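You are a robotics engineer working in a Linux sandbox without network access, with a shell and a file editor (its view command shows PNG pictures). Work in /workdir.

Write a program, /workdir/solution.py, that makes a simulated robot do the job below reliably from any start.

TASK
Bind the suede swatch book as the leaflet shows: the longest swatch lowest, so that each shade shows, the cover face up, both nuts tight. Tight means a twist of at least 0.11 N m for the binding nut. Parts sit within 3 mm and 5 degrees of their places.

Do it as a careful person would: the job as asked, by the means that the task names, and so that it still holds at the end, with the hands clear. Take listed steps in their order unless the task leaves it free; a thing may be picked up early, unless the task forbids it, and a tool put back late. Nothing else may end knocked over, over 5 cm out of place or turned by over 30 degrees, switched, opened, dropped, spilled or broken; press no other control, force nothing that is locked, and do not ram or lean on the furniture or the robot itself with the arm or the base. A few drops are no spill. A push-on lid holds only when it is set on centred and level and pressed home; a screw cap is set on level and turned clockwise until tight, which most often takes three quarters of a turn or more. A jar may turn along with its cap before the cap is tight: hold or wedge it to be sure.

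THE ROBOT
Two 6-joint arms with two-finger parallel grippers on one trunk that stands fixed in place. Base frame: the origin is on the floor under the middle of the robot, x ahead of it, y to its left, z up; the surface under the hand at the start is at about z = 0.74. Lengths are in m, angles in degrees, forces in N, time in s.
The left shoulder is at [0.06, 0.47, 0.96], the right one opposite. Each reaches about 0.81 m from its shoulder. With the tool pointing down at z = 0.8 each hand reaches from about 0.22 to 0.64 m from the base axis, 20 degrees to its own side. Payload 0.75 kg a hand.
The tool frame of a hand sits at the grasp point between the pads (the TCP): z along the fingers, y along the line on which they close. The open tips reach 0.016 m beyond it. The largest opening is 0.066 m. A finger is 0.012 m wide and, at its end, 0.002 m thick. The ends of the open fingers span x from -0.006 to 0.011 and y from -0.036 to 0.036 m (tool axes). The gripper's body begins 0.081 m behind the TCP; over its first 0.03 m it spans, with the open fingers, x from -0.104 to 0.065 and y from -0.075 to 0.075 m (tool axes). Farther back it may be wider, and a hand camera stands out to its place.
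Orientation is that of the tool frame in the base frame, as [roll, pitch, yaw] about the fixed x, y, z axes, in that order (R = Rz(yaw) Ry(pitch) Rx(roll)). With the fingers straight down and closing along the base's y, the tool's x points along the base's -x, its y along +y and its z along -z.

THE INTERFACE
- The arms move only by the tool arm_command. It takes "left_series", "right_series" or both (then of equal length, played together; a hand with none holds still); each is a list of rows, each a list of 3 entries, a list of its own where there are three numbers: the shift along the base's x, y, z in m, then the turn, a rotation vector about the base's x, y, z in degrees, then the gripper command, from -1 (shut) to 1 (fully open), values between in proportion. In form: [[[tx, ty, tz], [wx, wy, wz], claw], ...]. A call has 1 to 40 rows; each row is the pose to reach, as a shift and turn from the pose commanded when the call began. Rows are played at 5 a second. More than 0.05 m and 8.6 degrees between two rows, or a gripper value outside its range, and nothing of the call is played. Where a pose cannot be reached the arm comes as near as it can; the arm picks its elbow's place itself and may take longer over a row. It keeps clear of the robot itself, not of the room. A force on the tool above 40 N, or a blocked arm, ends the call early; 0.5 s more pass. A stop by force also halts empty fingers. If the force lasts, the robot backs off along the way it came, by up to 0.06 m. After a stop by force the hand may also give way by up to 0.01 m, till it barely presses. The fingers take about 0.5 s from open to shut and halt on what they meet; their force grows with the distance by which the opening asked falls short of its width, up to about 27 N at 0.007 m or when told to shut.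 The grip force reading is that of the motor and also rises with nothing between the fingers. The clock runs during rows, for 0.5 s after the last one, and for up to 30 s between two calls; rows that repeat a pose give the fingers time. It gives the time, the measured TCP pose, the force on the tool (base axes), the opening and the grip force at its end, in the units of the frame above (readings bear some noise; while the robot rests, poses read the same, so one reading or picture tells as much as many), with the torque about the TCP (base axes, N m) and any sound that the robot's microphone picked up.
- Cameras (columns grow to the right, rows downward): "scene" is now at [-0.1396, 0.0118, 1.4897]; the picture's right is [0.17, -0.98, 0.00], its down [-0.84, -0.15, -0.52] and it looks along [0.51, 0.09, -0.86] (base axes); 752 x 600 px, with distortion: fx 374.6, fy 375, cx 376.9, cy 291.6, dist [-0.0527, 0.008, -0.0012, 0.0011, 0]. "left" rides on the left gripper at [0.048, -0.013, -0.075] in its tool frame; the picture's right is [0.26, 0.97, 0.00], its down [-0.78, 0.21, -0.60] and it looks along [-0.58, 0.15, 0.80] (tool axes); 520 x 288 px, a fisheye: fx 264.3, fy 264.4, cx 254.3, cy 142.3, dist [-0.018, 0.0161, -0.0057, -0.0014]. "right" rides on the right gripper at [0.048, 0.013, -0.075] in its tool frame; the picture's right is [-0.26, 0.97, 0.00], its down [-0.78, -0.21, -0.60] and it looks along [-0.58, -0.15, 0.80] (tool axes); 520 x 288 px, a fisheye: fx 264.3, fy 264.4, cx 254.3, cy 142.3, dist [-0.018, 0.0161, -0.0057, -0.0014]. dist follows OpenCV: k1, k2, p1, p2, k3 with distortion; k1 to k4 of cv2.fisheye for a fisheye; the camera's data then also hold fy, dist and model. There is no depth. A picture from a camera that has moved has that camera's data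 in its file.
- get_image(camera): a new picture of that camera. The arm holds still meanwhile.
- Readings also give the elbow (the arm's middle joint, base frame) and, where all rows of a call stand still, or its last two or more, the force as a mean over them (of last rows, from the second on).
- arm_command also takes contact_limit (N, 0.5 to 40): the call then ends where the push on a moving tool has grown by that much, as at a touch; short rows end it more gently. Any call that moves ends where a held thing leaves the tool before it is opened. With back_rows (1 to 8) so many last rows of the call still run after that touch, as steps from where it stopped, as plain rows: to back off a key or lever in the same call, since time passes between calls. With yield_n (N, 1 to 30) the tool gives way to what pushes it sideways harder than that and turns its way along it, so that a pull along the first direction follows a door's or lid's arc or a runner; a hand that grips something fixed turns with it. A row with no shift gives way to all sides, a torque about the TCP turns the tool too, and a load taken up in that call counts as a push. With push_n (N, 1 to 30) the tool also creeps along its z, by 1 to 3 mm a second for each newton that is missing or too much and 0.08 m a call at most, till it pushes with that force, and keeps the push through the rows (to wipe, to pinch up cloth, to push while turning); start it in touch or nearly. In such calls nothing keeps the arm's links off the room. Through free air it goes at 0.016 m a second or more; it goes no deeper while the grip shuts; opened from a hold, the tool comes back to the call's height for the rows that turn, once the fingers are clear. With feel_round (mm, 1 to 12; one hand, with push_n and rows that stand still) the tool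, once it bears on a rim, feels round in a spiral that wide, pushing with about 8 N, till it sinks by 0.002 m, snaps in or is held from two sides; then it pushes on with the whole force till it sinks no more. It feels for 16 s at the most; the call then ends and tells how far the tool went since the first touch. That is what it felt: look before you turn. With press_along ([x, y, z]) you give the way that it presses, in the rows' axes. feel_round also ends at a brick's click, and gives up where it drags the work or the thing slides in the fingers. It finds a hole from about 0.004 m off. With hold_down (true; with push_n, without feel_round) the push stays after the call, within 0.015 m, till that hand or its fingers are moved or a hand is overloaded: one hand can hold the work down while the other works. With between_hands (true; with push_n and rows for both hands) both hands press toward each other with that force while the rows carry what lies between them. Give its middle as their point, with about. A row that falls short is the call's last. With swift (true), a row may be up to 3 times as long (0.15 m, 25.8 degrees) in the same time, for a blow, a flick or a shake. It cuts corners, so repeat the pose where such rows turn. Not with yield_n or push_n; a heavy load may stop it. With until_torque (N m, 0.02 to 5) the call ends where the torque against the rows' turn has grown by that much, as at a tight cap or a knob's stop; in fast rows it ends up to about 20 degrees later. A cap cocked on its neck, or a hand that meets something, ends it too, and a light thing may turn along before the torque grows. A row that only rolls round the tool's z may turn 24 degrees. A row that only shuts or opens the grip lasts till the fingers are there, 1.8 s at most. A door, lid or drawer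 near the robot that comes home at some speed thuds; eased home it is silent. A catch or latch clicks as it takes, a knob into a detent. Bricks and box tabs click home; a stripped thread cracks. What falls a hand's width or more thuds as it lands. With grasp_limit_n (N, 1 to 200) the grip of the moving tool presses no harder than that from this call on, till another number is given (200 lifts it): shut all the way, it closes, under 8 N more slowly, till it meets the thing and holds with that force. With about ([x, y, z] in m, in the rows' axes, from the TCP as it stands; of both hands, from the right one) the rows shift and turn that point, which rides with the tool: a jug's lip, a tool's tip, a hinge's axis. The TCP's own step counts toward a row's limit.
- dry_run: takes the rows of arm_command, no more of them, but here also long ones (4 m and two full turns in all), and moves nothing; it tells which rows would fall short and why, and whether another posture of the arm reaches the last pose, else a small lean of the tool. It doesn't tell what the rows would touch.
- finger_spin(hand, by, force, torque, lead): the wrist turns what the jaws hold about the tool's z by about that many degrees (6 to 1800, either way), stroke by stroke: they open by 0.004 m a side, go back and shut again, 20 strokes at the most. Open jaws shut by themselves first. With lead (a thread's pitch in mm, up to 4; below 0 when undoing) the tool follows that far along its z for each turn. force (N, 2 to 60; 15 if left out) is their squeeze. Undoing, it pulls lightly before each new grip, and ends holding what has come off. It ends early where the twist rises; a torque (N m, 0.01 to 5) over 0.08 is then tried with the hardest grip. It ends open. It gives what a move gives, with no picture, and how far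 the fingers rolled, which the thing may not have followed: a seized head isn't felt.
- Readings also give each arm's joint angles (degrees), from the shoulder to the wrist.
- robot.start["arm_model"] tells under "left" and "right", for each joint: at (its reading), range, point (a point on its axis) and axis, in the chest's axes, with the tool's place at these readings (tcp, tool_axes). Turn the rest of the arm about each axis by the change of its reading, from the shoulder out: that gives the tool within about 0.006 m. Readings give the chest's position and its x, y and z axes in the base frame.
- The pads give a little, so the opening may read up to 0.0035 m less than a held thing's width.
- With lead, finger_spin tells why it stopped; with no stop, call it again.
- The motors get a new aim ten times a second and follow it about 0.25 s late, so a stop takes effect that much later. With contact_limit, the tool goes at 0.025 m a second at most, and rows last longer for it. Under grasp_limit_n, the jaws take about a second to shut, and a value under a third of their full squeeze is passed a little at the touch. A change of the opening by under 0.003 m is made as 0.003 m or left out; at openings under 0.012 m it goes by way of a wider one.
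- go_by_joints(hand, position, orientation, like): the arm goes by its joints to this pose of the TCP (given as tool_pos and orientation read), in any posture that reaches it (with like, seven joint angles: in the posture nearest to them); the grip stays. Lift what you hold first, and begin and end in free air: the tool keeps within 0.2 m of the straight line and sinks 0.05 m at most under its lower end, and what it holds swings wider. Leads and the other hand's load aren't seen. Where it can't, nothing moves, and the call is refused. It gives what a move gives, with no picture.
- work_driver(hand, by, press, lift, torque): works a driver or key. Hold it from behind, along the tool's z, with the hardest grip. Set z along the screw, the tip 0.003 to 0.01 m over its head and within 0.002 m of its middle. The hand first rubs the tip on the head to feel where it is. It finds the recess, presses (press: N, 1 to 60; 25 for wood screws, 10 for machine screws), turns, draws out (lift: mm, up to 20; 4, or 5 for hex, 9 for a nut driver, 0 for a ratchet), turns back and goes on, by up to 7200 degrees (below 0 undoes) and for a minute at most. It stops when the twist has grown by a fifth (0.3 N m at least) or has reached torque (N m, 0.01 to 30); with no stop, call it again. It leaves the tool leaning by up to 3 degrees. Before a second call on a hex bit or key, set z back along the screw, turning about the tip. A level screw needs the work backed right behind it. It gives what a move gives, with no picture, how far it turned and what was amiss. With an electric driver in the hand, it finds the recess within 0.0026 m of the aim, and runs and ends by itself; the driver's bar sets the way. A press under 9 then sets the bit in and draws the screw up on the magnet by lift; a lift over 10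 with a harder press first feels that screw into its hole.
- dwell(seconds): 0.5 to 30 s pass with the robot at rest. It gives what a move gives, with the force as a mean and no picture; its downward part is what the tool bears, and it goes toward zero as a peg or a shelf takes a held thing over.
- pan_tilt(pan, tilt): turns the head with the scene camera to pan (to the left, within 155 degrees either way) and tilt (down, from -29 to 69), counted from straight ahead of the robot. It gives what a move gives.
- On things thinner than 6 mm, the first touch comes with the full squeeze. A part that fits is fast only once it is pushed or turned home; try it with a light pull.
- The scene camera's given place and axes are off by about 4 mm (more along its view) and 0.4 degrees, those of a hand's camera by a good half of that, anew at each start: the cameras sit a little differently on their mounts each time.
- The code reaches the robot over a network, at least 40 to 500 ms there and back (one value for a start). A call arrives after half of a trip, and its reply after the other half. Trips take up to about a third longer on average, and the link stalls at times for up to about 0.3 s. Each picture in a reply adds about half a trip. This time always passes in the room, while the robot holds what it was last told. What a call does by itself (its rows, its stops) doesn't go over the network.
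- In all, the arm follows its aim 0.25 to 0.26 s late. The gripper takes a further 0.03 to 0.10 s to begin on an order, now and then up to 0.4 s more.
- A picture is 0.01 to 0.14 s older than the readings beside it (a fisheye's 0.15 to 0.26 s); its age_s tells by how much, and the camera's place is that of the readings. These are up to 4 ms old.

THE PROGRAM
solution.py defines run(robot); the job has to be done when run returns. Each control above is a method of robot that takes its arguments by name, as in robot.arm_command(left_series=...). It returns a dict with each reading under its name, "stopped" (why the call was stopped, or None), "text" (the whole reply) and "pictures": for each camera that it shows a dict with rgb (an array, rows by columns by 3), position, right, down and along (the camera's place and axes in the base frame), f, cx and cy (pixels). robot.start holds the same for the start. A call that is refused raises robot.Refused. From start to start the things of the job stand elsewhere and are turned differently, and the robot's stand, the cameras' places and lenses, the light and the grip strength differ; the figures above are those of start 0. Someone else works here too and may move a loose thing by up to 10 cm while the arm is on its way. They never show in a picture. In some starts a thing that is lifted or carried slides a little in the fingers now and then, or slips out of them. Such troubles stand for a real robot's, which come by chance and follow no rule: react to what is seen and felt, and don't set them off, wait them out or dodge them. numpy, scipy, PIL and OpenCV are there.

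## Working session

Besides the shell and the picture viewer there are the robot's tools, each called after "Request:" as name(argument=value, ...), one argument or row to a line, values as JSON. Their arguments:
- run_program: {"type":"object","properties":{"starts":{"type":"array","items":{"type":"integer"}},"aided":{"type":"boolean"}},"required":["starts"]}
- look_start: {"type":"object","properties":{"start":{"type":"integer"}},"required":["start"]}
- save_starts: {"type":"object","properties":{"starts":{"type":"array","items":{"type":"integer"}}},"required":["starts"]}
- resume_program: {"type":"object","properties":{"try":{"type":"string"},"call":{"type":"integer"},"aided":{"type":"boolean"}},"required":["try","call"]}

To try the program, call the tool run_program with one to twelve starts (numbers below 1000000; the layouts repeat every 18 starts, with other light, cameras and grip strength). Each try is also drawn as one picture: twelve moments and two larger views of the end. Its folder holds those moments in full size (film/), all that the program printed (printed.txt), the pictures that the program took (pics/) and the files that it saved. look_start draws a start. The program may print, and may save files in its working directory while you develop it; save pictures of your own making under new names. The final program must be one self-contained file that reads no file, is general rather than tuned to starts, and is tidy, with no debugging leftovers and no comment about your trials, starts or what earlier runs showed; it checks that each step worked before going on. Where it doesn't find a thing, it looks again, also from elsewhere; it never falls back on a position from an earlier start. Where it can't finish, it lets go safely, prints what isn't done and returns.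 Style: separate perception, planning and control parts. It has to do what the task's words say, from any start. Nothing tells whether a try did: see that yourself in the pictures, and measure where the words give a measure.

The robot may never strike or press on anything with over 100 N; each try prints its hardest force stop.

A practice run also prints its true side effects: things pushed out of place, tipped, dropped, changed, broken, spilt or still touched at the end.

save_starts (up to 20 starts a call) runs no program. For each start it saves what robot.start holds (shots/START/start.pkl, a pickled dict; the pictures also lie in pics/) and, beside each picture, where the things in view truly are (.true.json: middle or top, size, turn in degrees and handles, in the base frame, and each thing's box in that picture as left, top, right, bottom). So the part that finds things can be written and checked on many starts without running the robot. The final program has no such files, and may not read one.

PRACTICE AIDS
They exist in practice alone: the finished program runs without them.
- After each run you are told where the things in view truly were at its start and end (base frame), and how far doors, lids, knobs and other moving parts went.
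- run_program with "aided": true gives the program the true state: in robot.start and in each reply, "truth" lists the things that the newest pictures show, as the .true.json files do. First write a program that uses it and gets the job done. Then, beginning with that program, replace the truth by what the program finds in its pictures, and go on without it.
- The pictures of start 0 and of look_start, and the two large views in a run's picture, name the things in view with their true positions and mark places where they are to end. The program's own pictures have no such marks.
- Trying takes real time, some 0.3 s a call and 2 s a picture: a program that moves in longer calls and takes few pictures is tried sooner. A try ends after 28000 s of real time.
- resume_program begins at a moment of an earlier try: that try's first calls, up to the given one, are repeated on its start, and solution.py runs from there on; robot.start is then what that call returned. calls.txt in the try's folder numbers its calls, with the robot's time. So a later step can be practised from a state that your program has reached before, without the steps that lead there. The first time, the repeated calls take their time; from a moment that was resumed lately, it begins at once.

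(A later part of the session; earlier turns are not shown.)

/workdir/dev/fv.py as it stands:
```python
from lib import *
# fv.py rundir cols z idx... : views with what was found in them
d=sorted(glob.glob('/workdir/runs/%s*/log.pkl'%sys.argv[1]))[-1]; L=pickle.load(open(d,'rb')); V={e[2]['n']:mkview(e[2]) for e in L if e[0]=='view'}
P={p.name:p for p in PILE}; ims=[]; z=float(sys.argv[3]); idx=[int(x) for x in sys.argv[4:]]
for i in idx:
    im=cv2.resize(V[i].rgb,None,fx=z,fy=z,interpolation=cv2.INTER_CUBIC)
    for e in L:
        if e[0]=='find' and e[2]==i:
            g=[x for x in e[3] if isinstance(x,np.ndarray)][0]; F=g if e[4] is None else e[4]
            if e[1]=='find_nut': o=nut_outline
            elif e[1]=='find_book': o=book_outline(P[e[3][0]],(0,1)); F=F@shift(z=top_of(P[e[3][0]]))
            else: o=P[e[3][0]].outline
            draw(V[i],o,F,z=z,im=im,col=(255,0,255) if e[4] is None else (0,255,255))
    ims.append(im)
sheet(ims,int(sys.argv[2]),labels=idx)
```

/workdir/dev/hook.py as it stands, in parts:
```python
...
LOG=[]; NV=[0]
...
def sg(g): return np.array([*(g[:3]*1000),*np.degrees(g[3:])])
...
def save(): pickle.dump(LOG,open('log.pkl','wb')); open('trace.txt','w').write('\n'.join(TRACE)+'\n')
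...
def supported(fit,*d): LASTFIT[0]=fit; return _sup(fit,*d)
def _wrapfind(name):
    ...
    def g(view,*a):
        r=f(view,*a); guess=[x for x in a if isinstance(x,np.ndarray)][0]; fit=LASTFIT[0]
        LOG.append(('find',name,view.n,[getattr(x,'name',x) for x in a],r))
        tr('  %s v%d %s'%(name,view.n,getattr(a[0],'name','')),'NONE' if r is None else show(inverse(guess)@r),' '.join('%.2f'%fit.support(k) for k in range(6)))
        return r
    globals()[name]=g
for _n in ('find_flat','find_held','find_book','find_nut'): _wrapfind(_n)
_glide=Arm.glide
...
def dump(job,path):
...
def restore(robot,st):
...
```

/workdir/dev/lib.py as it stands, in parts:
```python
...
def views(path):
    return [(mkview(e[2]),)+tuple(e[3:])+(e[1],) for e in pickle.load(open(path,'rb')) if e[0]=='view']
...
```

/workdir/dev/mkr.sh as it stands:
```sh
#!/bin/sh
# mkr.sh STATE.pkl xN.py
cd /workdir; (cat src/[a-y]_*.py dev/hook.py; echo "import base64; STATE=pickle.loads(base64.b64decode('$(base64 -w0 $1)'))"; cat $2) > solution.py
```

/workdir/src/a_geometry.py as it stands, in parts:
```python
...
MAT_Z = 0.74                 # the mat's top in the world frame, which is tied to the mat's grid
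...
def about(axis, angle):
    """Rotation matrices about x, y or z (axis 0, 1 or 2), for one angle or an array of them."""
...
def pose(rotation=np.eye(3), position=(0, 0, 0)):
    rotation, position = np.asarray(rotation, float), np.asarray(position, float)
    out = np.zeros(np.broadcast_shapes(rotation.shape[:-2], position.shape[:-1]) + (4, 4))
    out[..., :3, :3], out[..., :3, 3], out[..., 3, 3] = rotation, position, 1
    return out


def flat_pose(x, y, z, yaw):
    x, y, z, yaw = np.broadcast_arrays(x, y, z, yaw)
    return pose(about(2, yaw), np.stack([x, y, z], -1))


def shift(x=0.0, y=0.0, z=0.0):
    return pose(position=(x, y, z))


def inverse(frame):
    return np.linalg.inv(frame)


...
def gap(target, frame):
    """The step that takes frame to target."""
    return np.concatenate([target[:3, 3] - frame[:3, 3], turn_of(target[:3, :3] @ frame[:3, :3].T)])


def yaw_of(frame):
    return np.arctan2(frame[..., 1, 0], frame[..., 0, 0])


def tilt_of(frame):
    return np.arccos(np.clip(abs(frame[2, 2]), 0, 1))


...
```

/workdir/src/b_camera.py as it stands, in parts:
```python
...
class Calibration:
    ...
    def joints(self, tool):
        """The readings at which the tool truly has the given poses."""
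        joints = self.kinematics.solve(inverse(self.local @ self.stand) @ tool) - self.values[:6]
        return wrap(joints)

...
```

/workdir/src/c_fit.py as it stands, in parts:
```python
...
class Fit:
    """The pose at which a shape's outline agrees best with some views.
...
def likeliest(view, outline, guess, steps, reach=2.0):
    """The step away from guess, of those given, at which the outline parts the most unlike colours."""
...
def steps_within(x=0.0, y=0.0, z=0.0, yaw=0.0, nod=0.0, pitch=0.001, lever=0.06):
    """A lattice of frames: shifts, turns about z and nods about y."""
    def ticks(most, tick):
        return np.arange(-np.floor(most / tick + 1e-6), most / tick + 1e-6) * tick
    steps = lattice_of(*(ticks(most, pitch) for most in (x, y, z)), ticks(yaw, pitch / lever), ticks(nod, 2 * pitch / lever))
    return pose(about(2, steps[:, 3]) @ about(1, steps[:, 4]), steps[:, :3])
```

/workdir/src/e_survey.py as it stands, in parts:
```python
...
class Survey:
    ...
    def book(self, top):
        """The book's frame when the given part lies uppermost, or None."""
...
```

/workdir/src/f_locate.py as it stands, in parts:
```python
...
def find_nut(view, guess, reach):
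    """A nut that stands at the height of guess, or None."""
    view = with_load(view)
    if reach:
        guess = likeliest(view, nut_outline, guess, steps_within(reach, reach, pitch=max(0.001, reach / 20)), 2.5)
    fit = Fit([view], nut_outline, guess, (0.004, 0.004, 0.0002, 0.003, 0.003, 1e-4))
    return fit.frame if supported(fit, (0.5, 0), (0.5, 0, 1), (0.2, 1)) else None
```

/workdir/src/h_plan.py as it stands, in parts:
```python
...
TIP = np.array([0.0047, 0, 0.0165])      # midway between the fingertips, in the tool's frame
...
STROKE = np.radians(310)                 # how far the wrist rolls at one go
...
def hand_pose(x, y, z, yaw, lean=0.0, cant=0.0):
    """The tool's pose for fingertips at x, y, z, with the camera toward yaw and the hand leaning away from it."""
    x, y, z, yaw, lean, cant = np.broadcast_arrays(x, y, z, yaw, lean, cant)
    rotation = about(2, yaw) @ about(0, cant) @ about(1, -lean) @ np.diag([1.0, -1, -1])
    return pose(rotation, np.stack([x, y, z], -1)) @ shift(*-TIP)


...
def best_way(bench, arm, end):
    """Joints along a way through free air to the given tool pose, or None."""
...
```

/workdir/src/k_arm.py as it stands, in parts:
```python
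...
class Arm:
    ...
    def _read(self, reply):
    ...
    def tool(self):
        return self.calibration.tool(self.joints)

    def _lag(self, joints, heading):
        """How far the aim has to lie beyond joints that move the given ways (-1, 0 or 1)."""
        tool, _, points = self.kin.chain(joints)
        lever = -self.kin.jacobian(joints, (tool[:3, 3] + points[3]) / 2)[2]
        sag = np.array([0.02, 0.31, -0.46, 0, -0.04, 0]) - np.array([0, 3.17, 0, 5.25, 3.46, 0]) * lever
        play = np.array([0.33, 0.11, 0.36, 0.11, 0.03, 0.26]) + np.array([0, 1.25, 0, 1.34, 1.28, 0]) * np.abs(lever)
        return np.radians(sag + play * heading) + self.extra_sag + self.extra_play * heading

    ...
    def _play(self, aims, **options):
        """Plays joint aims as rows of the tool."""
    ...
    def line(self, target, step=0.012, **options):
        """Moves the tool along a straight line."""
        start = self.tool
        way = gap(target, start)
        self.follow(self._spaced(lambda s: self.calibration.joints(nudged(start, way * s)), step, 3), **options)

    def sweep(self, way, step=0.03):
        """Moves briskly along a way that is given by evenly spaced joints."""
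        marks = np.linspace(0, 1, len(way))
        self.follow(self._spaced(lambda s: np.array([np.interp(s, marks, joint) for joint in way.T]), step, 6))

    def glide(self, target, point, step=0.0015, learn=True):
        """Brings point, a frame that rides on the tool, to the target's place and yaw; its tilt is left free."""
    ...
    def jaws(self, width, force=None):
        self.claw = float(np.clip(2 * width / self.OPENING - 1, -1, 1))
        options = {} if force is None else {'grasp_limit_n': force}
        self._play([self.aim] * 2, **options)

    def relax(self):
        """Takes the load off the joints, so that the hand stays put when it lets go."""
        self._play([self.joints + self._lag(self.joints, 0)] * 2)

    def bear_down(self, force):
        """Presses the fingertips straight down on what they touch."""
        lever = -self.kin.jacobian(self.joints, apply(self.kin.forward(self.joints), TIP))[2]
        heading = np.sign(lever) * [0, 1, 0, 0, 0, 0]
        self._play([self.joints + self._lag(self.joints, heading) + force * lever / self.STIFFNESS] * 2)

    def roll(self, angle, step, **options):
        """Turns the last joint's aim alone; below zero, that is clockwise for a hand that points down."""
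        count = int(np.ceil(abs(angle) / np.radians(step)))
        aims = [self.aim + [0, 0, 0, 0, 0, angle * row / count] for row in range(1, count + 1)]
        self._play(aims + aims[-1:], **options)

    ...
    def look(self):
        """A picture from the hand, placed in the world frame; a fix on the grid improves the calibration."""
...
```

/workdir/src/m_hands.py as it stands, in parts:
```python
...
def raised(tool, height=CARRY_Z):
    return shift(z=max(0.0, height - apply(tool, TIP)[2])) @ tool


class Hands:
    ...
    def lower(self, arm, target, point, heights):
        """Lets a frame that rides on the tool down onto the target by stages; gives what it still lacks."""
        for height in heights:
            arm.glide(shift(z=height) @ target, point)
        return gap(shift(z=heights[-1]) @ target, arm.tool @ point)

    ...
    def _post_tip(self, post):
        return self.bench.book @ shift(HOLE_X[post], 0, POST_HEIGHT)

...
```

Request:
resume_program(
  try="runs/027_start3",
  call=343,
  aided=true,
)

```text
start 3: the program ran to its end; ended at 738 s after 83 calls; force stops 0; side effects: sb plate is still touched; sb nut1 is still touched; picture: runs/028_start3/film.png
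truly, at the start (base frame, m): back board middle [0.382, 0.05, 0.763], turned -90.0 degrees; brown swatch middle [0.477, -0.129, 0.758], turned -85.0 degrees; red swatch middle [0.393, 0.288, 0.758], turned -92.0 degrees; orange swatch middle [0.327, -0.143, 0.758], turned -85.0 degrees; beige swatch middle [0.543, 0.284, 0.758], turned -92.0 degrees; green swatch middle [0.318, 0.29, 0.758], turned -92.0 degrees; blue swatch middle [0.552, -0.122, 0.758], turned -85.0 degrees; grey swatch middle [0.468, 0.286, 0.758], turned -92.0 degrees; front cover middle [0.402, -0.136, 0.758], turned -85.0 degrees; binding plate middle [0.52, 0.091, 0.757], turned -103.0 degrees; binding nut middle [0.396, 0.402, 0.746], turned 162.0 degrees; binding nut middle [0.29, 0.12, 0.746], turned -153.0 degrees; swatch rack middle [0.44, -0.133, 0.748], turned -85.0 degrees; swatch rack middle [0.43, 0.287, 0.748], turned -92.0 degrees; plate rest middle [0.52, 0.091, 0.747], turned -103.0 degrees; swatch book leaflet middle [0.672, 0.062, 0.885], turned -91.0 degrees
truly, at the end (base frame, m): back board middle [0.339, 0.067, 0.763], turned -124.0 degrees; brown swatch middle [0.34, 0.068, 0.748], turned -124.0 degrees; red swatch middle [0.344, 0.073, 0.751], turned -124.0 degrees; orange swatch middle [0.347, 0.078, 0.755], turned -124.0 degrees; beige swatch middle [0.35, 0.083, 0.758], turned -124.0 degrees; green swatch middle [0.354, 0.088, 0.762], turned -124.0 degrees; blue swatch middle [0.357, 0.093, 0.765], turned -124.0 degrees; grey swatch middle [0.36, 0.098, 0.769], turned -124.0 degrees; front cover middle [0.364, 0.103, 0.772], turned -124.0 degrees; binding plate middle [0.368, 0.111, 0.776], turned -124.0 degrees; binding nut middle [0.396, 0.402, 0.746],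 turned 162.0 degrees; binding nut middle [0.382, 0.13, 0.784], turned 11.0 degrees; plate rest middle [0.52, 0.091, 0.747], turned -103.0 degrees; swatch rack middle [0.43, 0.287, 0.748], turned -92.0 degrees; swatch rack middle [0.439, -0.133, 0.748], turned -85.0 degrees; swatch book leaflet middle [0.672, 0.062, 0.885], turned -91.0 degrees
t682 [-6.5  3.7 -9.4] roll 6 tw 0.005 Fz 7.4 Tz 0.08 0.0183
turn t684 [-8.6  4.7 -9.1] roll -24 tw 0.055 Fz 6.0 Tz 0.18 0.0183
turn t685 [-9.3  4.3 -9.0] roll -54 tw 0.024 Fz 8.1 Tz 0.16 0.0183
turn t686 [-9.0  4.6 -8.7] roll -84 tw 0.022 Fz 8.1 Tz 0.21 0.0183
turn t688 [-6.9  6.3 -8.5] roll -114 tw 0.002 Fz 8.7 Tz 0.08 0.0183
turn t690 [-6.0  6.6 -8.8] roll -144 tw 0.002 Fz 7.2 Tz 0.17 0.0183
open t692 [-5.8  6.8 -8.7] roll -144 tw -0.078 Fz -1.5 Tz -0.02 0.0303
back t696 [-8.0  5.8 -8.4] roll 155 tw -0.148 Fz -1.9 Tz -0.04 0.0303
look t696 [-7.5  5.0 -8.2] roll 155 tw -0.136 Fz -1.9 Tz -0.04 0.0303
shut t698 [-7.5  6.1 -8.0] roll 155 tw -0.144 Fz 0.2 Tz -0.09 0.0195
turn t700 [-6.7  6.3 -8.4] roll 125 tw 0.068 Fz 6.5 Tz 0.18 0.0195
turn t702 [-6.8  6.3 -8.5] roll 95 tw 0.030 Fz 5.2 Tz 0.17 0.0195
turn t703 [-7.5  6.7 -8.7] roll 65 tw 0.043 Fz 3.9 Tz 0.14 0.0195
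turn t705 [-7.6  6.3 -8.7] roll 35 tw 0.036 Fz 4.1 Tz 0.10 0.0195
turn t706 [-8.7  6.3 -8.7] roll 5 tw 0.028 Fz 4.4 Tz 0.04 0.0195
turn t708 [-9.4  6.2 -9.0] roll -25 tw 0.024 Fz 7.8 Tz 0.18 0.0195
turn t709 [-9.7  6.5 -8.7] roll -55 tw -0.031 Fz 6.9 Tz 0.11 0.0195
turn t711 [-8.3  7.6 -8.6] roll -85 tw 0.012 Fz 6.2 Tz 0.10 0.0189
turn t712 [-7.5  7.8 -8.5] roll -115 tw 0.041 Fz 5.7 Tz 0.11 0.0183
turn t714 [-6.5  7.4 -8.6] roll -145 tw -0.003 Fz 7.4 Tz 0.15 0.0183
open t716 [-6.0  7.3 -8.7] roll -145 tw -0.090 Fz 1.7 Tz 0.01 0.03
back t720 [-9.1  7.0 -8.0] roll 154 tw -0.201 Fz -0.1 Tz -0.13 0.0303
look t720 [-8.7  6.2 -8.2] roll 154 tw -0.169 Fz -0.1 Tz -0.13 0.0303
shut t722 [-8.3  6.9 -8.2] roll 155 tw -0.160 Fz -0.7 Tz -0.03 0.0195
turn t725 [-7.8  7.1 -8.2] roll 125 tw 0.030 Fz 4.4 Tz 0.09 0.0195
turn t726 [-7.8  7.1 -8.4] roll 95 tw 0.040 Fz 4.9 Tz 0.15 0.0195
turn t728 [-8.3  7.4 -8.6] roll 65 tw 0.031 Fz 5.4 Tz 0.16 0.0195
turn t729 [-8.4  6.3 -8.9] roll 35 tw 0.006 Fz 6.2 Tz 0.08 0.0192
turn t731 [-9.4  5.4 -9.0] roll 5 tw -0.003 Fz 5.1 Tz 0.10 0.0192
turn t732 [-10.8   6.3  -9.0] roll -25 tw 0.082 Fz 5.8 Tz 0.22 0.0195
     [([0.365, 0.112, 0.776], -122.0), ([0.378, 0.132, 0.784], 146.0)] 1.0, 0.0], [-0.0001, 0.0, 1.0]]
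head pan, tilt: [10.0, 52.0]
turn t734 [-11.7   6.0  -8.7] roll -55 tw 0.027 Fz 9.2 Tz 0.13 0.0195
turn t735 [-10.1   7.2  -8.8] roll -85 tw 0.066 Fz 7.7 Tz 0.16 0.0189
turn t737 [-8.4  8.2 -8.4] roll -115 tw 0.021 Fz 6.1 Tz 0.13 0.0183
turn t738 [-7.3  8.3 -8.7] roll -145 tw 0.037 Fz 7.2 Tz 0.15 0.0183
look t738 [-6.7  7.8 -8.7] roll -145 tw 0.040 Fz 7.2 Tz 0.15 0.0183
```

```bash
cd /workdir; head -48 runs/028*/printed.txt
```

```text
open t613 [-0.5  0.2 -3.4] roll -160 tw -0.064 Fz -0.1 Tz -0.03 0.0297
back t618 [-2.3  1.4 -3.8] roll 155 tw -0.122 Fz -1.3 Tz -0.05 0.0297
look t618 [-1.8  0.9 -3.9] roll 155 tw -0.105 Fz -1.3 Tz -0.05 0.0297
shut t620 [-2.0  1.7 -3.7] roll 155 tw -0.109 Fz -0.2 Tz 0.00 0.0192
turn t626 [-3.1  2.4 -5.3] roll -155 tw 0.003 Fz 3.1 Tz 0.06 0.0189
     [([0.386, 0.1, 0.775], -92.0), ([0.387, 0.123, 0.788], 96.0)]
open t628 [-3.6  3.0 -5.0] roll -155 tw -0.078 Fz -1.3 Tz 0.00 0.0297
back t632 [-3.7  2.9 -5.3] roll 154 tw -0.161 Fz -1.2 Tz -0.08 0.0297
look t632 [-3.6  2.1 -5.6] roll 155 tw -0.144 Fz -1.2 Tz -0.08 0.0297
shut t635 [-4.0  3.7 -5.6] roll 155 tw -0.092 Fz -1.2 Tz 0.01 0.0192
turn t641 [-5.9  5.1 -7.6] roll -155 tw 0.007 Fz 4.2 Tz 0.07 0.0189
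     [([0.384, 0.102, 0.775], -92.0), ([0.385, 0.125, 0.787], 143.0)]
open t643 [-5.7  4.7 -7.5] roll -155 tw -0.112 Fz -0.6 Tz 0.00 0.03
back t647 [-7.2  5.1 -8.1] roll 154 tw -0.218 Fz -1.3 Tz -0.14 0.03
look t647 [-6.4  3.5 -8.1] roll 154 tw -0.205 Fz -1.3 Tz -0.14 0.03
shut t649 [-6.3  4.6 -8.0] roll 154 tw -0.177 Fz -0.1 Tz -0.12 0.0192
turn t652 [-5.7  4.4 -8.5] roll 125 tw 0.008 Fz 6.5 Tz 0.09 0.0192
turn t653 [-6.0  4.8 -8.7] roll 95 tw 0.046 Fz 4.2 Tz 0.16 0.0192
turn t655 [-6.1  4.7 -8.8] roll 65 tw 0.044 Fz 2.8 Tz 0.13 0.0192
turn t656 [-6.5  4.6 -9.2] roll 35 tw 0.015 Fz 2.9 Tz 0.16 0.0192
turn t658 [-7.4  4.9 -9.2] roll 5 tw 0.043 Fz 3.6 Tz 0.10 0.0192
turn t659 [-7.8  4.8 -9.4] roll -25 tw 0.065 Fz 3.5 Tz 0.09 0.0192
turn t661 [-8.6  5.7 -9.7] roll -55 tw 0.050 Fz 2.0 Tz 0.14 0.0192
turn t662 [-8.4  5.9 -9.7] roll -85 tw 0.022 Fz 7.3 Tz 0.14 0.0192
turn t664 [-7.5  6.2 -9.6] roll -115 tw 0.007 Fz 6.2 Tz 0.19 0.0192
turn t665 [-5.7  6.2 -9.7] roll -145 tw 0.039 Fz 3.2 Tz 0.12 0.0192
open t667 [-5.4  6.5 -9.5] roll -145 tw -0.075 Fz -2.2 Tz -0.01 0.0303
back t671 [-5.6  5.5 -9.2] roll 155 tw -0.115 Fz -1.2 Tz -0.11 0.0303
look t671 [-5.3  4.7 -9.0] roll 155 tw -0.105 Fz -1.2 Tz -0.11 0.0303
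shut t673 [-6.3  5.4 -9.2] roll 155 tw -0.028 Fz 1.3 Tz -0.02 0.0186
turn t676 [-5.3  6.2 -9.7] roll 126 tw 0.038 Fz 4.3 Tz 0.12 0.0183
turn t677 [-5.6  6.2 -9.7] roll 96 tw 0.050 Fz 3.6 Tz 0.13 0.0183
turn t679 [-4.7  5.9 -9.1] roll 66 tw 0.093 Fz 6.3 Tz 0.12 0.0183
     [([0.378, 0.103, 0.776], -97.0), ([0.381, 0.126, 0.786], 131.0)] 1.0, 0.0], [-0.0001, 0.0, 1.0]]
head pan, tilt: [10.0, 52.0]
turn t681 [-5.4  5.0 -9.1] roll 36 tw 0.021 Fz 5.5 Tz 0.10 0.0183
turn t682 [-6.5  3.7 -9.4] roll 6 tw 0.005 Fz 7.4 Tz 0.08 0.0183
turn t684 [-8.6  4.7 -9.1] roll -24 tw 0.055 Fz 6.0 Tz 0.18 0.0183
turn t685 [-9.3  4.3 -9.0] roll -54 tw 0.024 Fz 8.1 Tz 0.16 0.0183
turn t686 [-9.0  4.6 -8.7] roll -84 tw 0.022 Fz 8.1 Tz 0.21 0.0183
turn t688 [-6.9  6.3 -8.5] roll -114 tw 0.002 Fz 8.7 Tz 0.08 0.0183
turn t690 [-6.0  6.6 -8.8] roll -144 tw 0.002 Fz 7.2 Tz 0.17 0.0183
open t692 [-5.8  6.8 -8.7] roll -144 tw -0.078 Fz -1.5 Tz -0.02 0.0303
back t696 [-8.0  5.8 -8.4] roll 155 tw -0.148 Fz -1.9 Tz -0.04 0.0303
look t696 [-7.5  5.0 -8.2] roll 155 tw -0.136 Fz -1.9 Tz -0.04 0.0303
shut t698 [-7.5  6.1 -8.0] roll 155 tw -0.144 Fz 0.2 Tz -0.09 0.0195
turn t700 [-6.7  6.3 -8.4] roll 125 tw 0.068 Fz 6.5 Tz 0.18 0.0195
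turn t702 [-6.8  6.3 -8.5] roll 95 tw 0.030 Fz 5.2 Tz 0.17 0.0195
```

View /workdir/runs/028_start3/film.png

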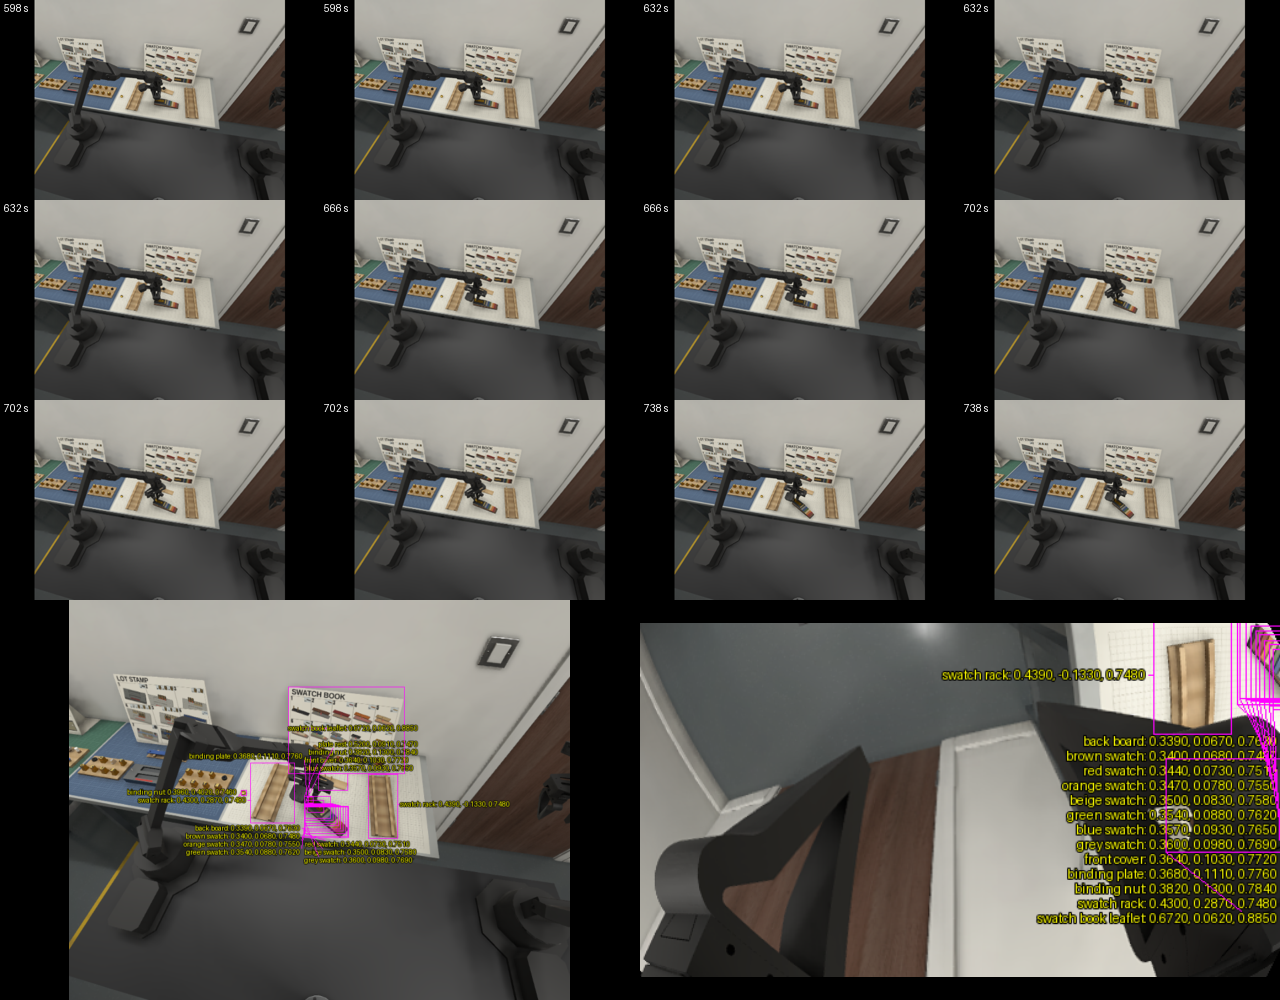

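```bash
cd /workdir; cat > dev/x9.py <<'E'
def tru(robot):
    T=robot.get_image(camera='left')['truth']; return [(t['centre'],t['yaw']) for t in T if ('nut' in t['name'] and t['centre'][2]>.76) or 'plate'==t['name'][-5:]]
def run(robot):
    job=restore(robot,STATE); H,B=job.hands,job.bench; L,R=job.arms; a=L
    tip=shift(*H._post_tip(0)[:3,3]); N=shift(*(a.tool@a.held[1])[:3,3]); P=pose(np.diag([1.,-1,-1]),(0,0,.0195))
    def st(tag): print(tag,'t%.0f'%a.reply['time'],((a.tool@P)[:3,3]-N[:3,3])*1000,'tilt %.1f roll %.0f tw %.3f'%(np.degrees(tilt_of(a.tool)),np.degrees(a.joints[5]),a.twist),'Fz %.1f Tz %.2f'%(a.force[2],a.torque[2]),a.width)
    try:
        a._read(robot.start); a.held=None
        for n in range(10):
            a.relax(); a.jaws(.03); a.roll(STROKE/2-a.aim[5],20); v=a.look()
            N=find_nut(v,N,.004); 
            for k in range(4):
                goal=N@pose(about(2,yaw_of(a.tool@P))); m=gap(goal,a.tool@P)
                if np.abs(m[:3]).max()<.001: break
                a.glide(goal,P,learn=False)
            a.relax(); a.jaws(0,25); a.bear_down(3); st('n%d k%d N %s'%(n,k,(N[:3,3]-tip[:3,3])*1000))
            aim=a.aim.copy()
            try: a.roll(-STROKE,12,until_torque=.1)
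            except Setback as e:
                print(e); print('last aim - joints',np.degrees(aim-a.joints)); st('stop'); print(tru(robot)); break
            st('   turn'); print('    ',tru(robot)); N=shift(z=-.00086)@N
        a.look(); st('look'); a.aim[:5]=aim[:5]; a.N=N; dump(job,'state.pkl')
    except Exception: print(traceback.format_exc()[-900:])
    finally: save()
E
dev/mkr.sh runs/027_start3/state.pkl dev/x9.py
```

```text
(no output)
```

Request:
resume_program(
  try="runs/027_start3",
  call=343,
  aided=true,
)

```text
start 3: the program ran to its end; ended at 764 s after 75 calls; force stops 0; side effects: sb nut1 is still touched; picture: runs/029_start3/film.png
truly, at the start (base frame, m): back board middle [0.382, 0.05, 0.763], turned -90.0 degrees; brown swatch middle [0.477, -0.129, 0.758], turned -85.0 degrees; red swatch middle [0.393, 0.288, 0.758], turned -92.0 degrees; orange swatch middle [0.327, -0.143, 0.758], turned -85.0 degrees; beige swatch middle [0.543, 0.284, 0.758], turned -92.0 degrees; green swatch middle [0.318, 0.29, 0.758], turned -92.0 degrees; blue swatch middle [0.552, -0.122, 0.758], turned -85.0 degrees; grey swatch middle [0.468, 0.286, 0.758], turned -92.0 degrees; front cover middle [0.402, -0.136, 0.758], turned -85.0 degrees; binding plate middle [0.52, 0.091, 0.757], turned -103.0 degrees; binding nut middle [0.396, 0.402, 0.746], turned 162.0 degrees; binding nut middle [0.29, 0.12, 0.746], turned -153.0 degrees; swatch rack middle [0.44, -0.133, 0.748], turned -85.0 degrees; swatch rack middle [0.43, 0.287, 0.748], turned -92.0 degrees; plate rest middle [0.52, 0.091, 0.747], turned -103.0 degrees; swatch book leaflet middle [0.672, 0.062, 0.885], turned -91.0 degrees
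truly, at the end (base frame, m): back board middle [0.32, 0.18, 0.763], turned 143.0 degrees; brown swatch middle [0.321, 0.179, 0.748], turned 143.0 degrees; red swatch middle [0.326, 0.175, 0.751], turned 143.0 degrees; orange swatch middle [0.331, 0.172, 0.755], turned 143.0 degrees; beige swatch middle [0.336, 0.169, 0.758], turned 143.0 degrees; green swatch middle [0.34, 0.165, 0.762], turned 143.0 degrees; blue swatch middle [0.345, 0.161, 0.765], turned 143.0 degrees; grey swatch middle [0.35, 0.158, 0.769], turned 143.0 degrees; front cover middle [0.355, 0.154, 0.772], turned 143.0 degrees; binding plate middle [0.362, 0.149, 0.776], turned 143.0 degrees; binding nut middle [0.396, 0.402, 0.746], turned 162.0 degrees; binding nut middle [0.38, 0.134, 0.784], turned -128.0 degrees; plate rest middle [0.52, 0.091, 0.747], turned -103.0 degrees; swatch rack middle [0.431, 0.287, 0.748], turned -92.0 degrees; swatch rack middle [0.439, -0.133, 0.748], turned -85.0 degrees; swatch book leaflet middle [0.672, 0.062, 0.885], turned -91.0 degrees
n0 k2 N [-1.3  1.0 -3.4] t624 [-0.2 -0.2  0.3] tilt 0.5 roll 155 tw -0.066 Fz 5.1 Tz 0.03 0.0186
   turn t634 [-0.7  1.3 -1.2] tilt 0.7 roll -155 tw 0.019 Fz 2.9 Tz 0.16 0.018
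     [([0.385, 0.101, 0.775], -93.0), ([0.387, 0.124, 0.788], 92.0)]
n1 k1 N [-2.5  2.3 -4.2] t646 [-1.0  0.6 -0.2] tilt 1.2 roll 154 tw -0.071 Fz 6.1 Tz 0.07 0.018
   turn t654 [-1.8  2.6 -1.6] tilt 1.8 roll -155 tw -0.020 Fz 5.2 Tz 0.11 0.018
     [([0.382, 0.104, 0.775], -95.0), ([0.384, 0.127, 0.787], 136.0)]
n2 k1 N [-5.5  5.7 -4.9] t666 [-0.4  0.1 -0.3] tilt 2.3 roll 154 tw -0.057 Fz 4.4 Tz 0.01 0.018
   turn t676 [-0.6  0.4 -2.1] tilt 2.6 roll -156 tw -0.053 Fz 2.1 Tz 0.13 0.0177
     [([0.381, 0.105, 0.776], -96.0), ([0.383, 0.128, 0.786], -180.0)]
n3 k1 N [-6.6  6.2 -5.7] t688 [ 0.3 -0.4  0.9] tilt 2.6 roll 154 tw -0.066 Fz 6.6 Tz 0.01 0.018
   turn t697 [ 0.1  0.8 -0.9] tilt 2.9 roll -155 tw -0.013 Fz 3.6 Tz 0.10 0.0177
     [([0.38, 0.105, 0.776], -97.0), ([0.382, 0.128, 0.785], -134.0)]
n4 k0 N [-6.8  6.4 -6.6] t708 [-1.0  1.1  0.9] tilt 3.3 roll 155 tw -0.073 Fz 3.7 Tz -0.01 0.018
   turn t719 [-1.5  1.9 -1.0] tilt 3.6 roll -155 tw 0.041 Fz 4.4 Tz 0.14 0.0177
     [([0.377, 0.107, 0.776], -98.0), ([0.381, 0.13, 0.784], -88.0)]
n5 k2 N [-9.7  8.7 -7.4] t732 [-1.0  0.8  0.2] tilt 4.3 roll 154 tw -0.061 Fz 5.2 Tz 0.03 0.0183
   turn t743 [-2.2  2.4 -1.9] tilt 4.7 roll -155 tw 0.083 Fz 5.5 Tz 0.29 0.018
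     [([0.36, 0.118, 0.776], -141.0), ([0.378, 0.132, 0.784], -43.0)]
n6 k3 N [-11.0  10.7  -8.2] t760 [-0.4  0.6 -0.5] tilt 4.6 roll 154 tw -0.065 Fz 6.1 Tz 0.00 0.0183
the left arm was stopped: stopped in row 8 (left hand): the torque grew by the amount asked; the commanded pose is now the measured one
last aim - joints [ 0.3 -0.2 -0.2  0.1  0.1 80.0]
stop t763 [ 1.7  2.3 -0.8] tilt 4.5 roll 74 tw -0.066 Fz -0.8 Tz -0.11 0.018
[([0.362, 0.149, 0.776], 143.0), ([0.38, 0.134, 0.784], -128.0)]
look t763 [ 1.5  1.8 -0.7] tilt 4.4 roll 75 tw -0.025 Fz -0.8 Tz -0.11 0.018
```

```bash
cd /workdir; python - <<'E'
def sub(f,a,b,n=1):
    s=open(f).read(); assert a in s,(f,a); open(f,'w').write(s.replace(a,b,n))
f='src/f_locate.py'
open(f,'a').write('''

def find_nut_on_post(views, guess):
    """A nut at any height, from views of opposite sides; or None."""
    steps = steps_within(0.006, 0.006)
    guess = likeliest(views[-1], nut_outline, guess, steps, 2.5)
    fit = Fit(views, nut_outline, guess, (0.004, 0.004, 0.003, 0.003, 0.003, 1e-4))
    return shift(*fit.frame[:3, 3]) if supported(fit, (0.4, 0), (0.4, 0, 1)) else None
''')
f='src/k_arm.py'
sub(f,"""        heading = np.sign(lever) * [0, 1, 0, 0, 0, 0]
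        self._play([self.joints + self._lag(self.joints, heading) + force * lever / self.STIFFNESS] * 2)
""","""        rest = self.joints + self._lag(self.joints, 0)
        self._play([rest + share * force * lever / self.STIFFNESS for share in (0.3, 0.6, 1, 1)])
""")
sub('dev/hook.py',"LOG.append(('find',name,view.n,","view=view[-1] if isinstance(view,list) else view; LOG.append(('find',name,view.n,")
sub('dev/hook.py',"'find_book','find_nut')","'find_book','find_nut','find_nut_on_post')")
sub('dev/fv.py',"if e[1]=='find_nut':","if 'nut' in e[1]:")
E
cat > dev/x9.py <<'E'
def tru(robot):
    T=robot.get_image(camera='left')['truth']; return [(t['centre'],t['yaw']) for t in T if ('nut' in t['name'] and t['centre'][2]>.76) or 'plate'==t['name'][-5:]]
def run(robot):
    job=restore(robot,STATE); H,B=job.hands,job.bench; L,R=job.arms; a=L
    tip=shift(*H._post_tip(0)[:3,3]); N=shift(*(a.tool@a.held[1])[:3,3]); P=pose(np.diag([1.,-1,-1]),(0,0,.0195))
    def st(tag): print(tag,((a.tool@P)[:3,3]-N[:3,3])*1000,'tilt %.1f tw %.3f'%(np.degrees(tilt_of(a.tool)),a.twist),'Fz %.1f Tz %.2f'%(a.force[2],a.torque[2]))
    def goal(): return N@pose(about(2,yaw_of(a.tool@P)))
    try:
        a._read(robot.start); a.held=None
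        for n in range(10):
            a.relax(); a.jaws(.032); a.line(shift(z=.008)@goal()@inverse(P),.003); V=[]
            for r in (STROKE/2-np.pi,STROKE/2): a.roll(r-a.aim[5],20); V.append(a.look())
            N=find_nut_on_post(V,N); a.glide(shift(z=.003)@goal(),P)
            for k in range(4):
                a.glide(goal(),P,learn=False)
                if np.abs(gap(goal(),a.tool@P)[:3]).max()<.0012: break
            a.relax(); a.jaws(0,25)
            if N[2,3]-tip[2,3]<-.0072: break
            a.bear_down(7); st('n%d k%d t%.0f N %s %s'%(n,k,a.reply['time'],(N[:3,3]-tip[:3,3])*1000,[v.fixed for v in V]))
            a.roll(-STROKE,18); st('   turn'); print('    ',tru(robot)); N=shift(z=-.00086)@N
        st('end N %s'%((N[:3,3]-tip[:3,3])*1000)); a.N=N; dump(job,'state.pkl')
    except Exception: print(traceback.format_exc()[-900:])
    finally: save()
E
dev/mkr.sh runs/027_start3/state.pkl dev/x9.py
```

```text
(no output)
```

Request:
resume_program(
  try="runs/027_start3",
  call=343,
  aided=true,
)

```text
start 3: the program ran to its end; ended at 739 s after 83 calls; force stops 0; side effects: sb nut1 is still touched; picture: runs/030_start3/film.png
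truly, at the start (base frame, m): back board middle [0.382, 0.05, 0.763], turned -90.0 degrees; brown swatch middle [0.477, -0.129, 0.758], turned -85.0 degrees; red swatch middle [0.393, 0.288, 0.758], turned -92.0 degrees; orange swatch middle [0.327, -0.143, 0.758], turned -85.0 degrees; beige swatch middle [0.543, 0.284, 0.758], turned -92.0 degrees; green swatch middle [0.318, 0.29, 0.758], turned -92.0 degrees; blue swatch middle [0.552, -0.122, 0.758], turned -85.0 degrees; grey swatch middle [0.468, 0.286, 0.758], turned -92.0 degrees; front cover middle [0.402, -0.136, 0.758], turned -85.0 degrees; binding plate middle [0.52, 0.091, 0.757], turned -103.0 degrees; binding nut middle [0.396, 0.402, 0.746], turned 162.0 degrees; binding nut middle [0.29, 0.12, 0.746], turned -153.0 degrees; swatch rack middle [0.44, -0.133, 0.748], turned -85.0 degrees; swatch rack middle [0.43, 0.287, 0.748], turned -92.0 degrees; plate rest middle [0.52, 0.091, 0.747], turned -103.0 degrees; swatch book leaflet middle [0.672, 0.062, 0.885], turned -91.0 degrees
truly, at the end (base frame, m): back board middle [0.376, 0.052, 0.763], turned -97.0 degrees; brown swatch middle [0.375, 0.053, 0.748], turned -97.0 degrees; red swatch middle [0.377, 0.059, 0.751], turned -97.0 degrees; orange swatch middle [0.377, 0.065, 0.755], turned -97.0 degrees; beige swatch middle [0.377, 0.071, 0.758], turned -97.0 degrees; green swatch middle [0.379, 0.077, 0.762], turned -96.0 degrees; blue swatch middle [0.379, 0.083, 0.765], turned -97.0 degrees; grey swatch middle [0.38, 0.089, 0.769], turned -97.0 degrees; front cover middle [0.381, 0.095, 0.772], turned -97.0 degrees; binding plate middle [0.382, 0.104, 0.776], turned -97.0 degrees; binding nut middle [0.396, 0.402, 0.746], turned 162.0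 degrees; binding nut middle [0.385, 0.127, 0.784], turned -71.0 degrees; plate rest middle [0.52, 0.091, 0.747], turned -103.0 degrees; swatch rack middle [0.43, 0.287, 0.748], turned -92.0 degrees; swatch rack middle [0.439, -0.133, 0.748], turned -85.0 degrees; swatch book leaflet middle [0.672, 0.062, 0.885], turned -91.0 degrees
n0 k1 t629 N [-1.1  0.8 -3.0] [True, True] [-0.8  1.1 -0.7] tilt 0.5 tw -0.058 Fz 3.7 Tz 0.02
   turn [-1.7  3.6 -1.7] tilt 1.0 tw 0.100 Fz 4.6 Tz 0.15
     [([0.386, 0.102, 0.775], -95.0), ([0.388, 0.125, 0.788], 95.0)]
n1 k0 t651 N [-0.5  2.7 -3.9] [True, True] [-1.1  0.8 -1.2] tilt 1.0 tw -0.069 Fz 4.4 Tz 0.02
   turn [-3.3  1.9 -2.4] tilt 1.2 tw -0.000 Fz 3.5 Tz 0.05
     [([0.384, 0.103, 0.775], -95.0), ([0.386, 0.126, 0.787], 142.0)]
n2 k0 t674 N [-2.6  3.7 -4.7] [True, True] [ 0.1 -0.4 -0.7] tilt 1.1 tw -0.059 Fz 5.4 Tz 0.01
   turn [-1.3  0.9 -1.9] tilt 1.3 tw 0.053 Fz 5.3 Tz 0.13
     [([0.383, 0.103, 0.775], -96.0), ([0.386, 0.126, 0.786], -171.0)]
n3 k1 t696 N [-3.0  4.2 -5.6] [True, True] [ 0.1 -0.1  1.0] tilt 0.3 tw -0.077 Fz 4.2 Tz 0.08
   turn [-0.2  0.4 -0.0] tilt 0.3 tw -0.041 Fz 2.3 Tz 0.08
     [([0.383, 0.103, 0.776], -96.0), ([0.386, 0.126, 0.785], -122.0)]
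n4 k0 t718 N [-3.1  4.5 -6.4] [True, True] [-0.3 -0.0 -1.1] tilt 0.5 tw -0.055 Fz 5.5 Tz 0.02
   turn [-1.8  1.6 -2.0] tilt 0.6 tw -0.000 Fz 3.2 Tz 0.07
     [([0.382, 0.104, 0.776], -97.0), ([0.385, 0.127, 0.784], -71.0)]
end N [-3.9  5.5 -7.4] [-1.3  0.9 -0.2] tilt 1.0 tw -0.056 Fz -0.5 Tz 0.02
```

```bash
cd /workdir; tail -1 runs/030*/calls.txt; cat > dev/x9.py <<'E'
def tru(robot):
    T=robot.get_image(camera='left')['truth']; return [(t['centre'][2],t['yaw']) for t in T if ('nut' in t['name'] and t['centre'][2]>.76) or 'plate'==t['name'][-5:]]
def run(robot):
    job=restore(robot,STATE); H,B=job.hands,job.bench; L,R=job.arms; a=L
    N=a.N; P=pose(np.diag([1.,-1,-1]),(0,0,.0195))
    def st(tag): print(tag,((a.tool@P)[:3,3]-N[:3,3])*1000,'r%.0f tw %.2f'%(np.degrees(a.joints[5]),a.twist),'F%.0f T%.2f'%(a.force[2],a.torque[2]),[k+':'+str(v) for k,v in a.reply.items() if 'sound' in k] or '',end='')
    try:
        a._read(robot.start); a.held=None
        a.bear_down(20); st('press'); print(); TW=[]
        while a.aim[5]>-2.6:
            a.roll(np.radians(-15),8); TW.append(round(float(a.twist),2))
            if a.twist>.12: break
        print(TW); st('seat'); print(tru(robot))
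        for k in range(14):
            a.roll(np.radians(-3),1.5); st('t'); print(tru(robot) if k%2 else '')
        print(a.reply['text'][-200:]); a.look(); st('look')
    except Exception: print(traceback.format_exc()[-900:])
    finally: save()
E
dev/mkr.sh runs/030_start3/state.pkl dev/x9.py
```

```text
426 739.1 s arm_command
```

Request:
resume_program(
  try="runs/030_start3",
  call=426,
  aided=true,
)

```text
start 3: the program ran to its end; ended at 787 s after 45 calls; force stops 0; side effects: sb plate is still touched; sb nut1 is still touched; picture: runs/031_start3/film.png
truly, at the start (base frame, m): back board middle [0.382, 0.05, 0.763], turned -90.0 degrees; brown swatch middle [0.477, -0.129, 0.758], turned -85.0 degrees; red swatch middle [0.393, 0.288, 0.758], turned -92.0 degrees; orange swatch middle [0.327, -0.143, 0.758], turned -85.0 degrees; beige swatch middle [0.543, 0.284, 0.758], turned -92.0 degrees; green swatch middle [0.318, 0.29, 0.758], turned -92.0 degrees; blue swatch middle [0.552, -0.122, 0.758], turned -85.0 degrees; grey swatch middle [0.468, 0.286, 0.758], turned -92.0 degrees; front cover middle [0.402, -0.136, 0.758], turned -85.0 degrees; binding plate middle [0.52, 0.091, 0.757], turned -103.0 degrees; binding nut middle [0.396, 0.402, 0.746], turned 162.0 degrees; binding nut middle [0.29, 0.12, 0.746], turned -153.0 degrees; swatch rack middle [0.44, -0.133, 0.748], turned -85.0 degrees; swatch rack middle [0.43, 0.287, 0.748], turned -92.0 degrees; plate rest middle [0.52, 0.091, 0.747], turned -103.0 degrees; swatch book leaflet middle [0.672, 0.062, 0.885], turned -91.0 degrees
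truly, at the end (base frame, m): back board middle [0.334, 0.076, 0.763], turned -133.0 degrees; brown swatch middle [0.334, 0.078, 0.748], turned -133.0 degrees; red swatch middle [0.339, 0.081, 0.751], turned -133.0 degrees; orange swatch middle [0.343, 0.086, 0.755], turned -133.0 degrees; beige swatch middle [0.347, 0.091, 0.758], turned -133.0 degrees; green swatch middle [0.351, 0.095, 0.762], turned -132.0 degrees; blue swatch middle [0.355, 0.1, 0.765], turned -133.0 degrees; grey swatch middle [0.359, 0.104, 0.769], turned -133.0 degrees; front cover middle [0.363, 0.109, 0.772], turned -133.0 degrees; binding plate middle [0.369, 0.115, 0.776], turned -133.0 degrees; binding nut middle [0.396, 0.402, 0.746], turned 162.0 degrees; binding nut middle [0.385, 0.132, 0.784], turned -18.0 degrees; plate rest middle [0.52, 0.091, 0.747], turned -103.0 degrees; swatch rack middle [0.43, 0.287, 0.748], turned -92.0 degrees; swatch rack middle [0.439, -0.133, 0.748], turned -85.0 degrees; swatch book leaflet middle [0.672, 0.062, 0.885], turned -91.0 degrees
press [-1.4  0.9 -1.6] r155 tw -0.06 F14 T0.04 
[0.03, 0.02, 0.08, 0.08, 0.04, 0.05, 0.01, 0.1, 0.05, 0.05, 0.06, 0.1, 0.11, 0.06, 0.09, 0.03, 0.06, 0.03, 0.05, 0.09, 0.13]
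seat [-1.3  9.1 -4.3] r-159 tw 0.13 F14 T0.30 [(0.776, -127.0), (0.784, -3.0)]
t [-1.1  8.9 -4.3] r-162 tw 0.12 F15 T0.35 
t [-0.7  8.7 -4.4] r-165 tw 0.13 F15 T0.36 [(0.776, -128.0), (0.784, -8.0)]
t [-0.6  8.4 -4.5] r-169 tw 0.06 F15 T0.27 
t [-0.6  8.5 -4.5] r-171 tw 0.14 F15 T0.40 [(0.776, -130.0), (0.784, -13.0)]
t [-0.7  8.7 -4.5] r-174 tw 0.11 F15 T0.35 
t [-0.7  8.6 -4.4] r-175 tw 0.62 F14 T0.26 [(0.776, -132.0), (0.784, -16.0)]
t [-0.3  8.4 -4.3] r-175 tw 1.17 F15 T0.33 
t [-0.1  8.0 -4.0] r-175 tw 1.71 F15 T0.37 [(0.776, -133.0), (0.784, -17.0)]
t [ 0.1  7.5 -3.8] r-175 tw 2.24 F16 T0.30 
t [ 0.3  7.2 -3.6] r-175 tw 2.77 F15 T0.30 [(0.776, -133.0), (0.784, -17.0)]
t [ 0.5  6.9 -3.6] r-175 tw 3.31 F17 T0.24 
t [ 0.5  6.7 -3.4] r-175 tw 3.85 F16 T0.31 [(0.776, -133.0), (0.784, -18.0)]
t [ 0.4  6.3 -3.3] r-175 tw 4.39 F15 T0.28 
t [-0.1  5.8 -3.0] r-175 tw 4.94 F16 T0.18 [(0.776, -133.0), (0.784, -18.0)]
left joints allow a turn about the tool's z of: [0.0, -350.0]
chest position: [-0.0, 0.0001, 0.9601]
chest axes: [[1.0, 0.0, 0.0001], [0.0, 1.0, 0.0], [-0.0001, 0.0, 1.0]]
head pan, tilt: [10.0, 52.0]
look [ 0.7  5.4 -3.2] r-175 tw 4.94 F16 T0.18
```

```bash
cd /workdir; cat > dev/x9.py <<'E'
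def tru(robot):
    T=robot.get_image(camera='left')['truth']; return [(t['centre'][2],t['yaw']) for t in T if ('nut' in t['name'] and t['centre'][2]>.76) or 'plate'==t['name'][-5:]]
def run(robot):
    job=restore(robot,STATE); H,B=job.hands,job.bench; L,R=job.arms; a=L
    N=a.N; P=pose(np.diag([1.,-1,-1]),(0,0,.0195))
    def st(tag): print(tag,((a.tool@P)[:3,3]-N[:3,3])*1000,'r%.0f tw %.2f'%(np.degrees(a.joints[5]),a.twist),'F%.0f T%.2f'%(a.force[2],a.torque[2]),[k+':'+str(v) for k,v in a.reply.items() if 'sound' in k] or '',end='')
    try:
        a._read(robot.start); R._read(robot.start); a.held=None
        a.relax(); a.jaws(.032); a.roll(np.radians(-100),20); print('nut hand yaw',np.degrees(yaw_of(a.tool)))
        B.book=flat_pose(*N[:2,3],MAT_Z,np.radians(-97))@shift(.023)
        T=B.book@hand_pose(.121,0,.0145,np.pi,np.radians(30)); R.jaws(0,25)
        R.sweep(best_way(B,R,raised(T)@shift(z=-.03))); R.line(shift(z=.02)@T,.006); R.look()
        print(sg(H.lower(R,T@shift(*TIP),shift(*TIP),(.01,.004,0)))); R.bear_down(14); print('holder',sg(gap(T,R.tool)),R.force)
        a._read(R.reply)
        for k in range(3): a.glide(N@pose(about(2,yaw_of(a.tool@P))),P,learn=False)
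        a.relax(); a.jaws(0,25); a.bear_down(4); st('press'); print(); TW=[]
        while a.aim[5]>-2.6:
            a.roll(np.radians(-15),8); TW.append((round(float(a.twist),2),float(a.torque[2])))
            if a.twist>.12: break
        print(TW); st('seat'); print(tru(robot)); R._read(a.reply); print('holder',sg(gap(T,R.tool)),R.force); dump(job,'state.pkl')
    except Exception: print(traceback.format_exc()[-900:])
    finally: save()
E
dev/mkr.sh runs/030_start3/state.pkl dev/x9.py
```

```text
(no output)
```

Request:
resume_program(
  try="runs/030_start3",
  call=426,
  aided=true,
)

```text
start 3: the program ran to its end; ended at 780 s after 25 calls; force stops 0; side effects: sb red is still touched; sb nut1 is still touched; picture: runs/032_start3/film.png
truly, at the start (base frame, m): back board middle [0.382, 0.05, 0.763], turned -90.0 degrees; brown swatch middle [0.477, -0.129, 0.758], turned -85.0 degrees; red swatch middle [0.393, 0.288, 0.758], turned -92.0 degrees; orange swatch middle [0.327, -0.143, 0.758], turned -85.0 degrees; beige swatch middle [0.543, 0.284, 0.758], turned -92.0 degrees; green swatch middle [0.318, 0.29, 0.758], turned -92.0 degrees; blue swatch middle [0.552, -0.122, 0.758], turned -85.0 degrees; grey swatch middle [0.468, 0.286, 0.758], turned -92.0 degrees; front cover middle [0.402, -0.136, 0.758], turned -85.0 degrees; binding plate middle [0.52, 0.091, 0.757], turned -103.0 degrees; binding nut middle [0.396, 0.402, 0.746], turned 162.0 degrees; binding nut middle [0.29, 0.12, 0.746], turned -153.0 degrees; swatch rack middle [0.44, -0.133, 0.748], turned -85.0 degrees; swatch rack middle [0.43, 0.287, 0.748], turned -92.0 degrees; plate rest middle [0.52, 0.091, 0.747], turned -103.0 degrees; swatch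 book leaflet middle [0.672, 0.062, 0.885], turned -91.0 degrees
truly, at the end (base frame, m): back board middle [0.376, 0.051, 0.763], turned -97.0 degrees; brown swatch middle [0.376, 0.053, 0.748], turned -97.0 degrees; red swatch middle [0.377, 0.059, 0.751], turned -97.0 degrees; orange swatch middle [0.377, 0.065, 0.755], turned -97.0 degrees; beige swatch middle [0.378, 0.071, 0.758], turned -97.0 degrees; green swatch middle [0.379, 0.077, 0.762], turned -97.0 degrees; blue swatch middle [0.379, 0.083, 0.765], turned -97.0 degrees; grey swatch middle [0.38, 0.089, 0.769], turned -97.0 degrees; front cover middle [0.381, 0.095, 0.772], turned -97.0 degrees; binding plate middle [0.382, 0.104, 0.776], turned -97.0 degrees; binding nut middle [0.396, 0.402, 0.746], turned 162.0 degrees; binding nut middle [0.385, 0.127, 0.784], turned -167.0 degrees; swatch rack middle [0.439, -0.133, 0.748], turned -85.0 degrees; plate rest middle [0.52, 0.091, 0.747], turned -103.0 degrees; swatch rack middle [0.43, 0.287, 0.748], turned -92.0 degrees; swatch book leaflet middle [0.672, 0.062, 0.885], turned -91.0 degrees
nut hand yaw -173.9477692934282
[ 0.1 -0.1 -1.7 -0.1  0.1 -0.4]
holder [ 0.2  4.4  0.9  1.5  1.5 -3.0] [1.5 2.1 8.4]
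press [ 1.0 -0.2 -0.1] r55 tw -0.06 F4 T-0.01 
[(0.05, 0.09), (-0.01, 0.1), (0.07, 0.08), (0.04, 0.12), (0.02, 0.09), (0.04, 0.11), (0.13, 0.15)]
seat [-0.8 -2.0 -0.2] r-49 tw 0.13 F4 T0.15 [(0.776, -97.0), (0.784, -167.0)]
holder [ 0.5  4.8  1.1  1.6  1.5 -3.0] [ 1.3  0.6 10.9]
```

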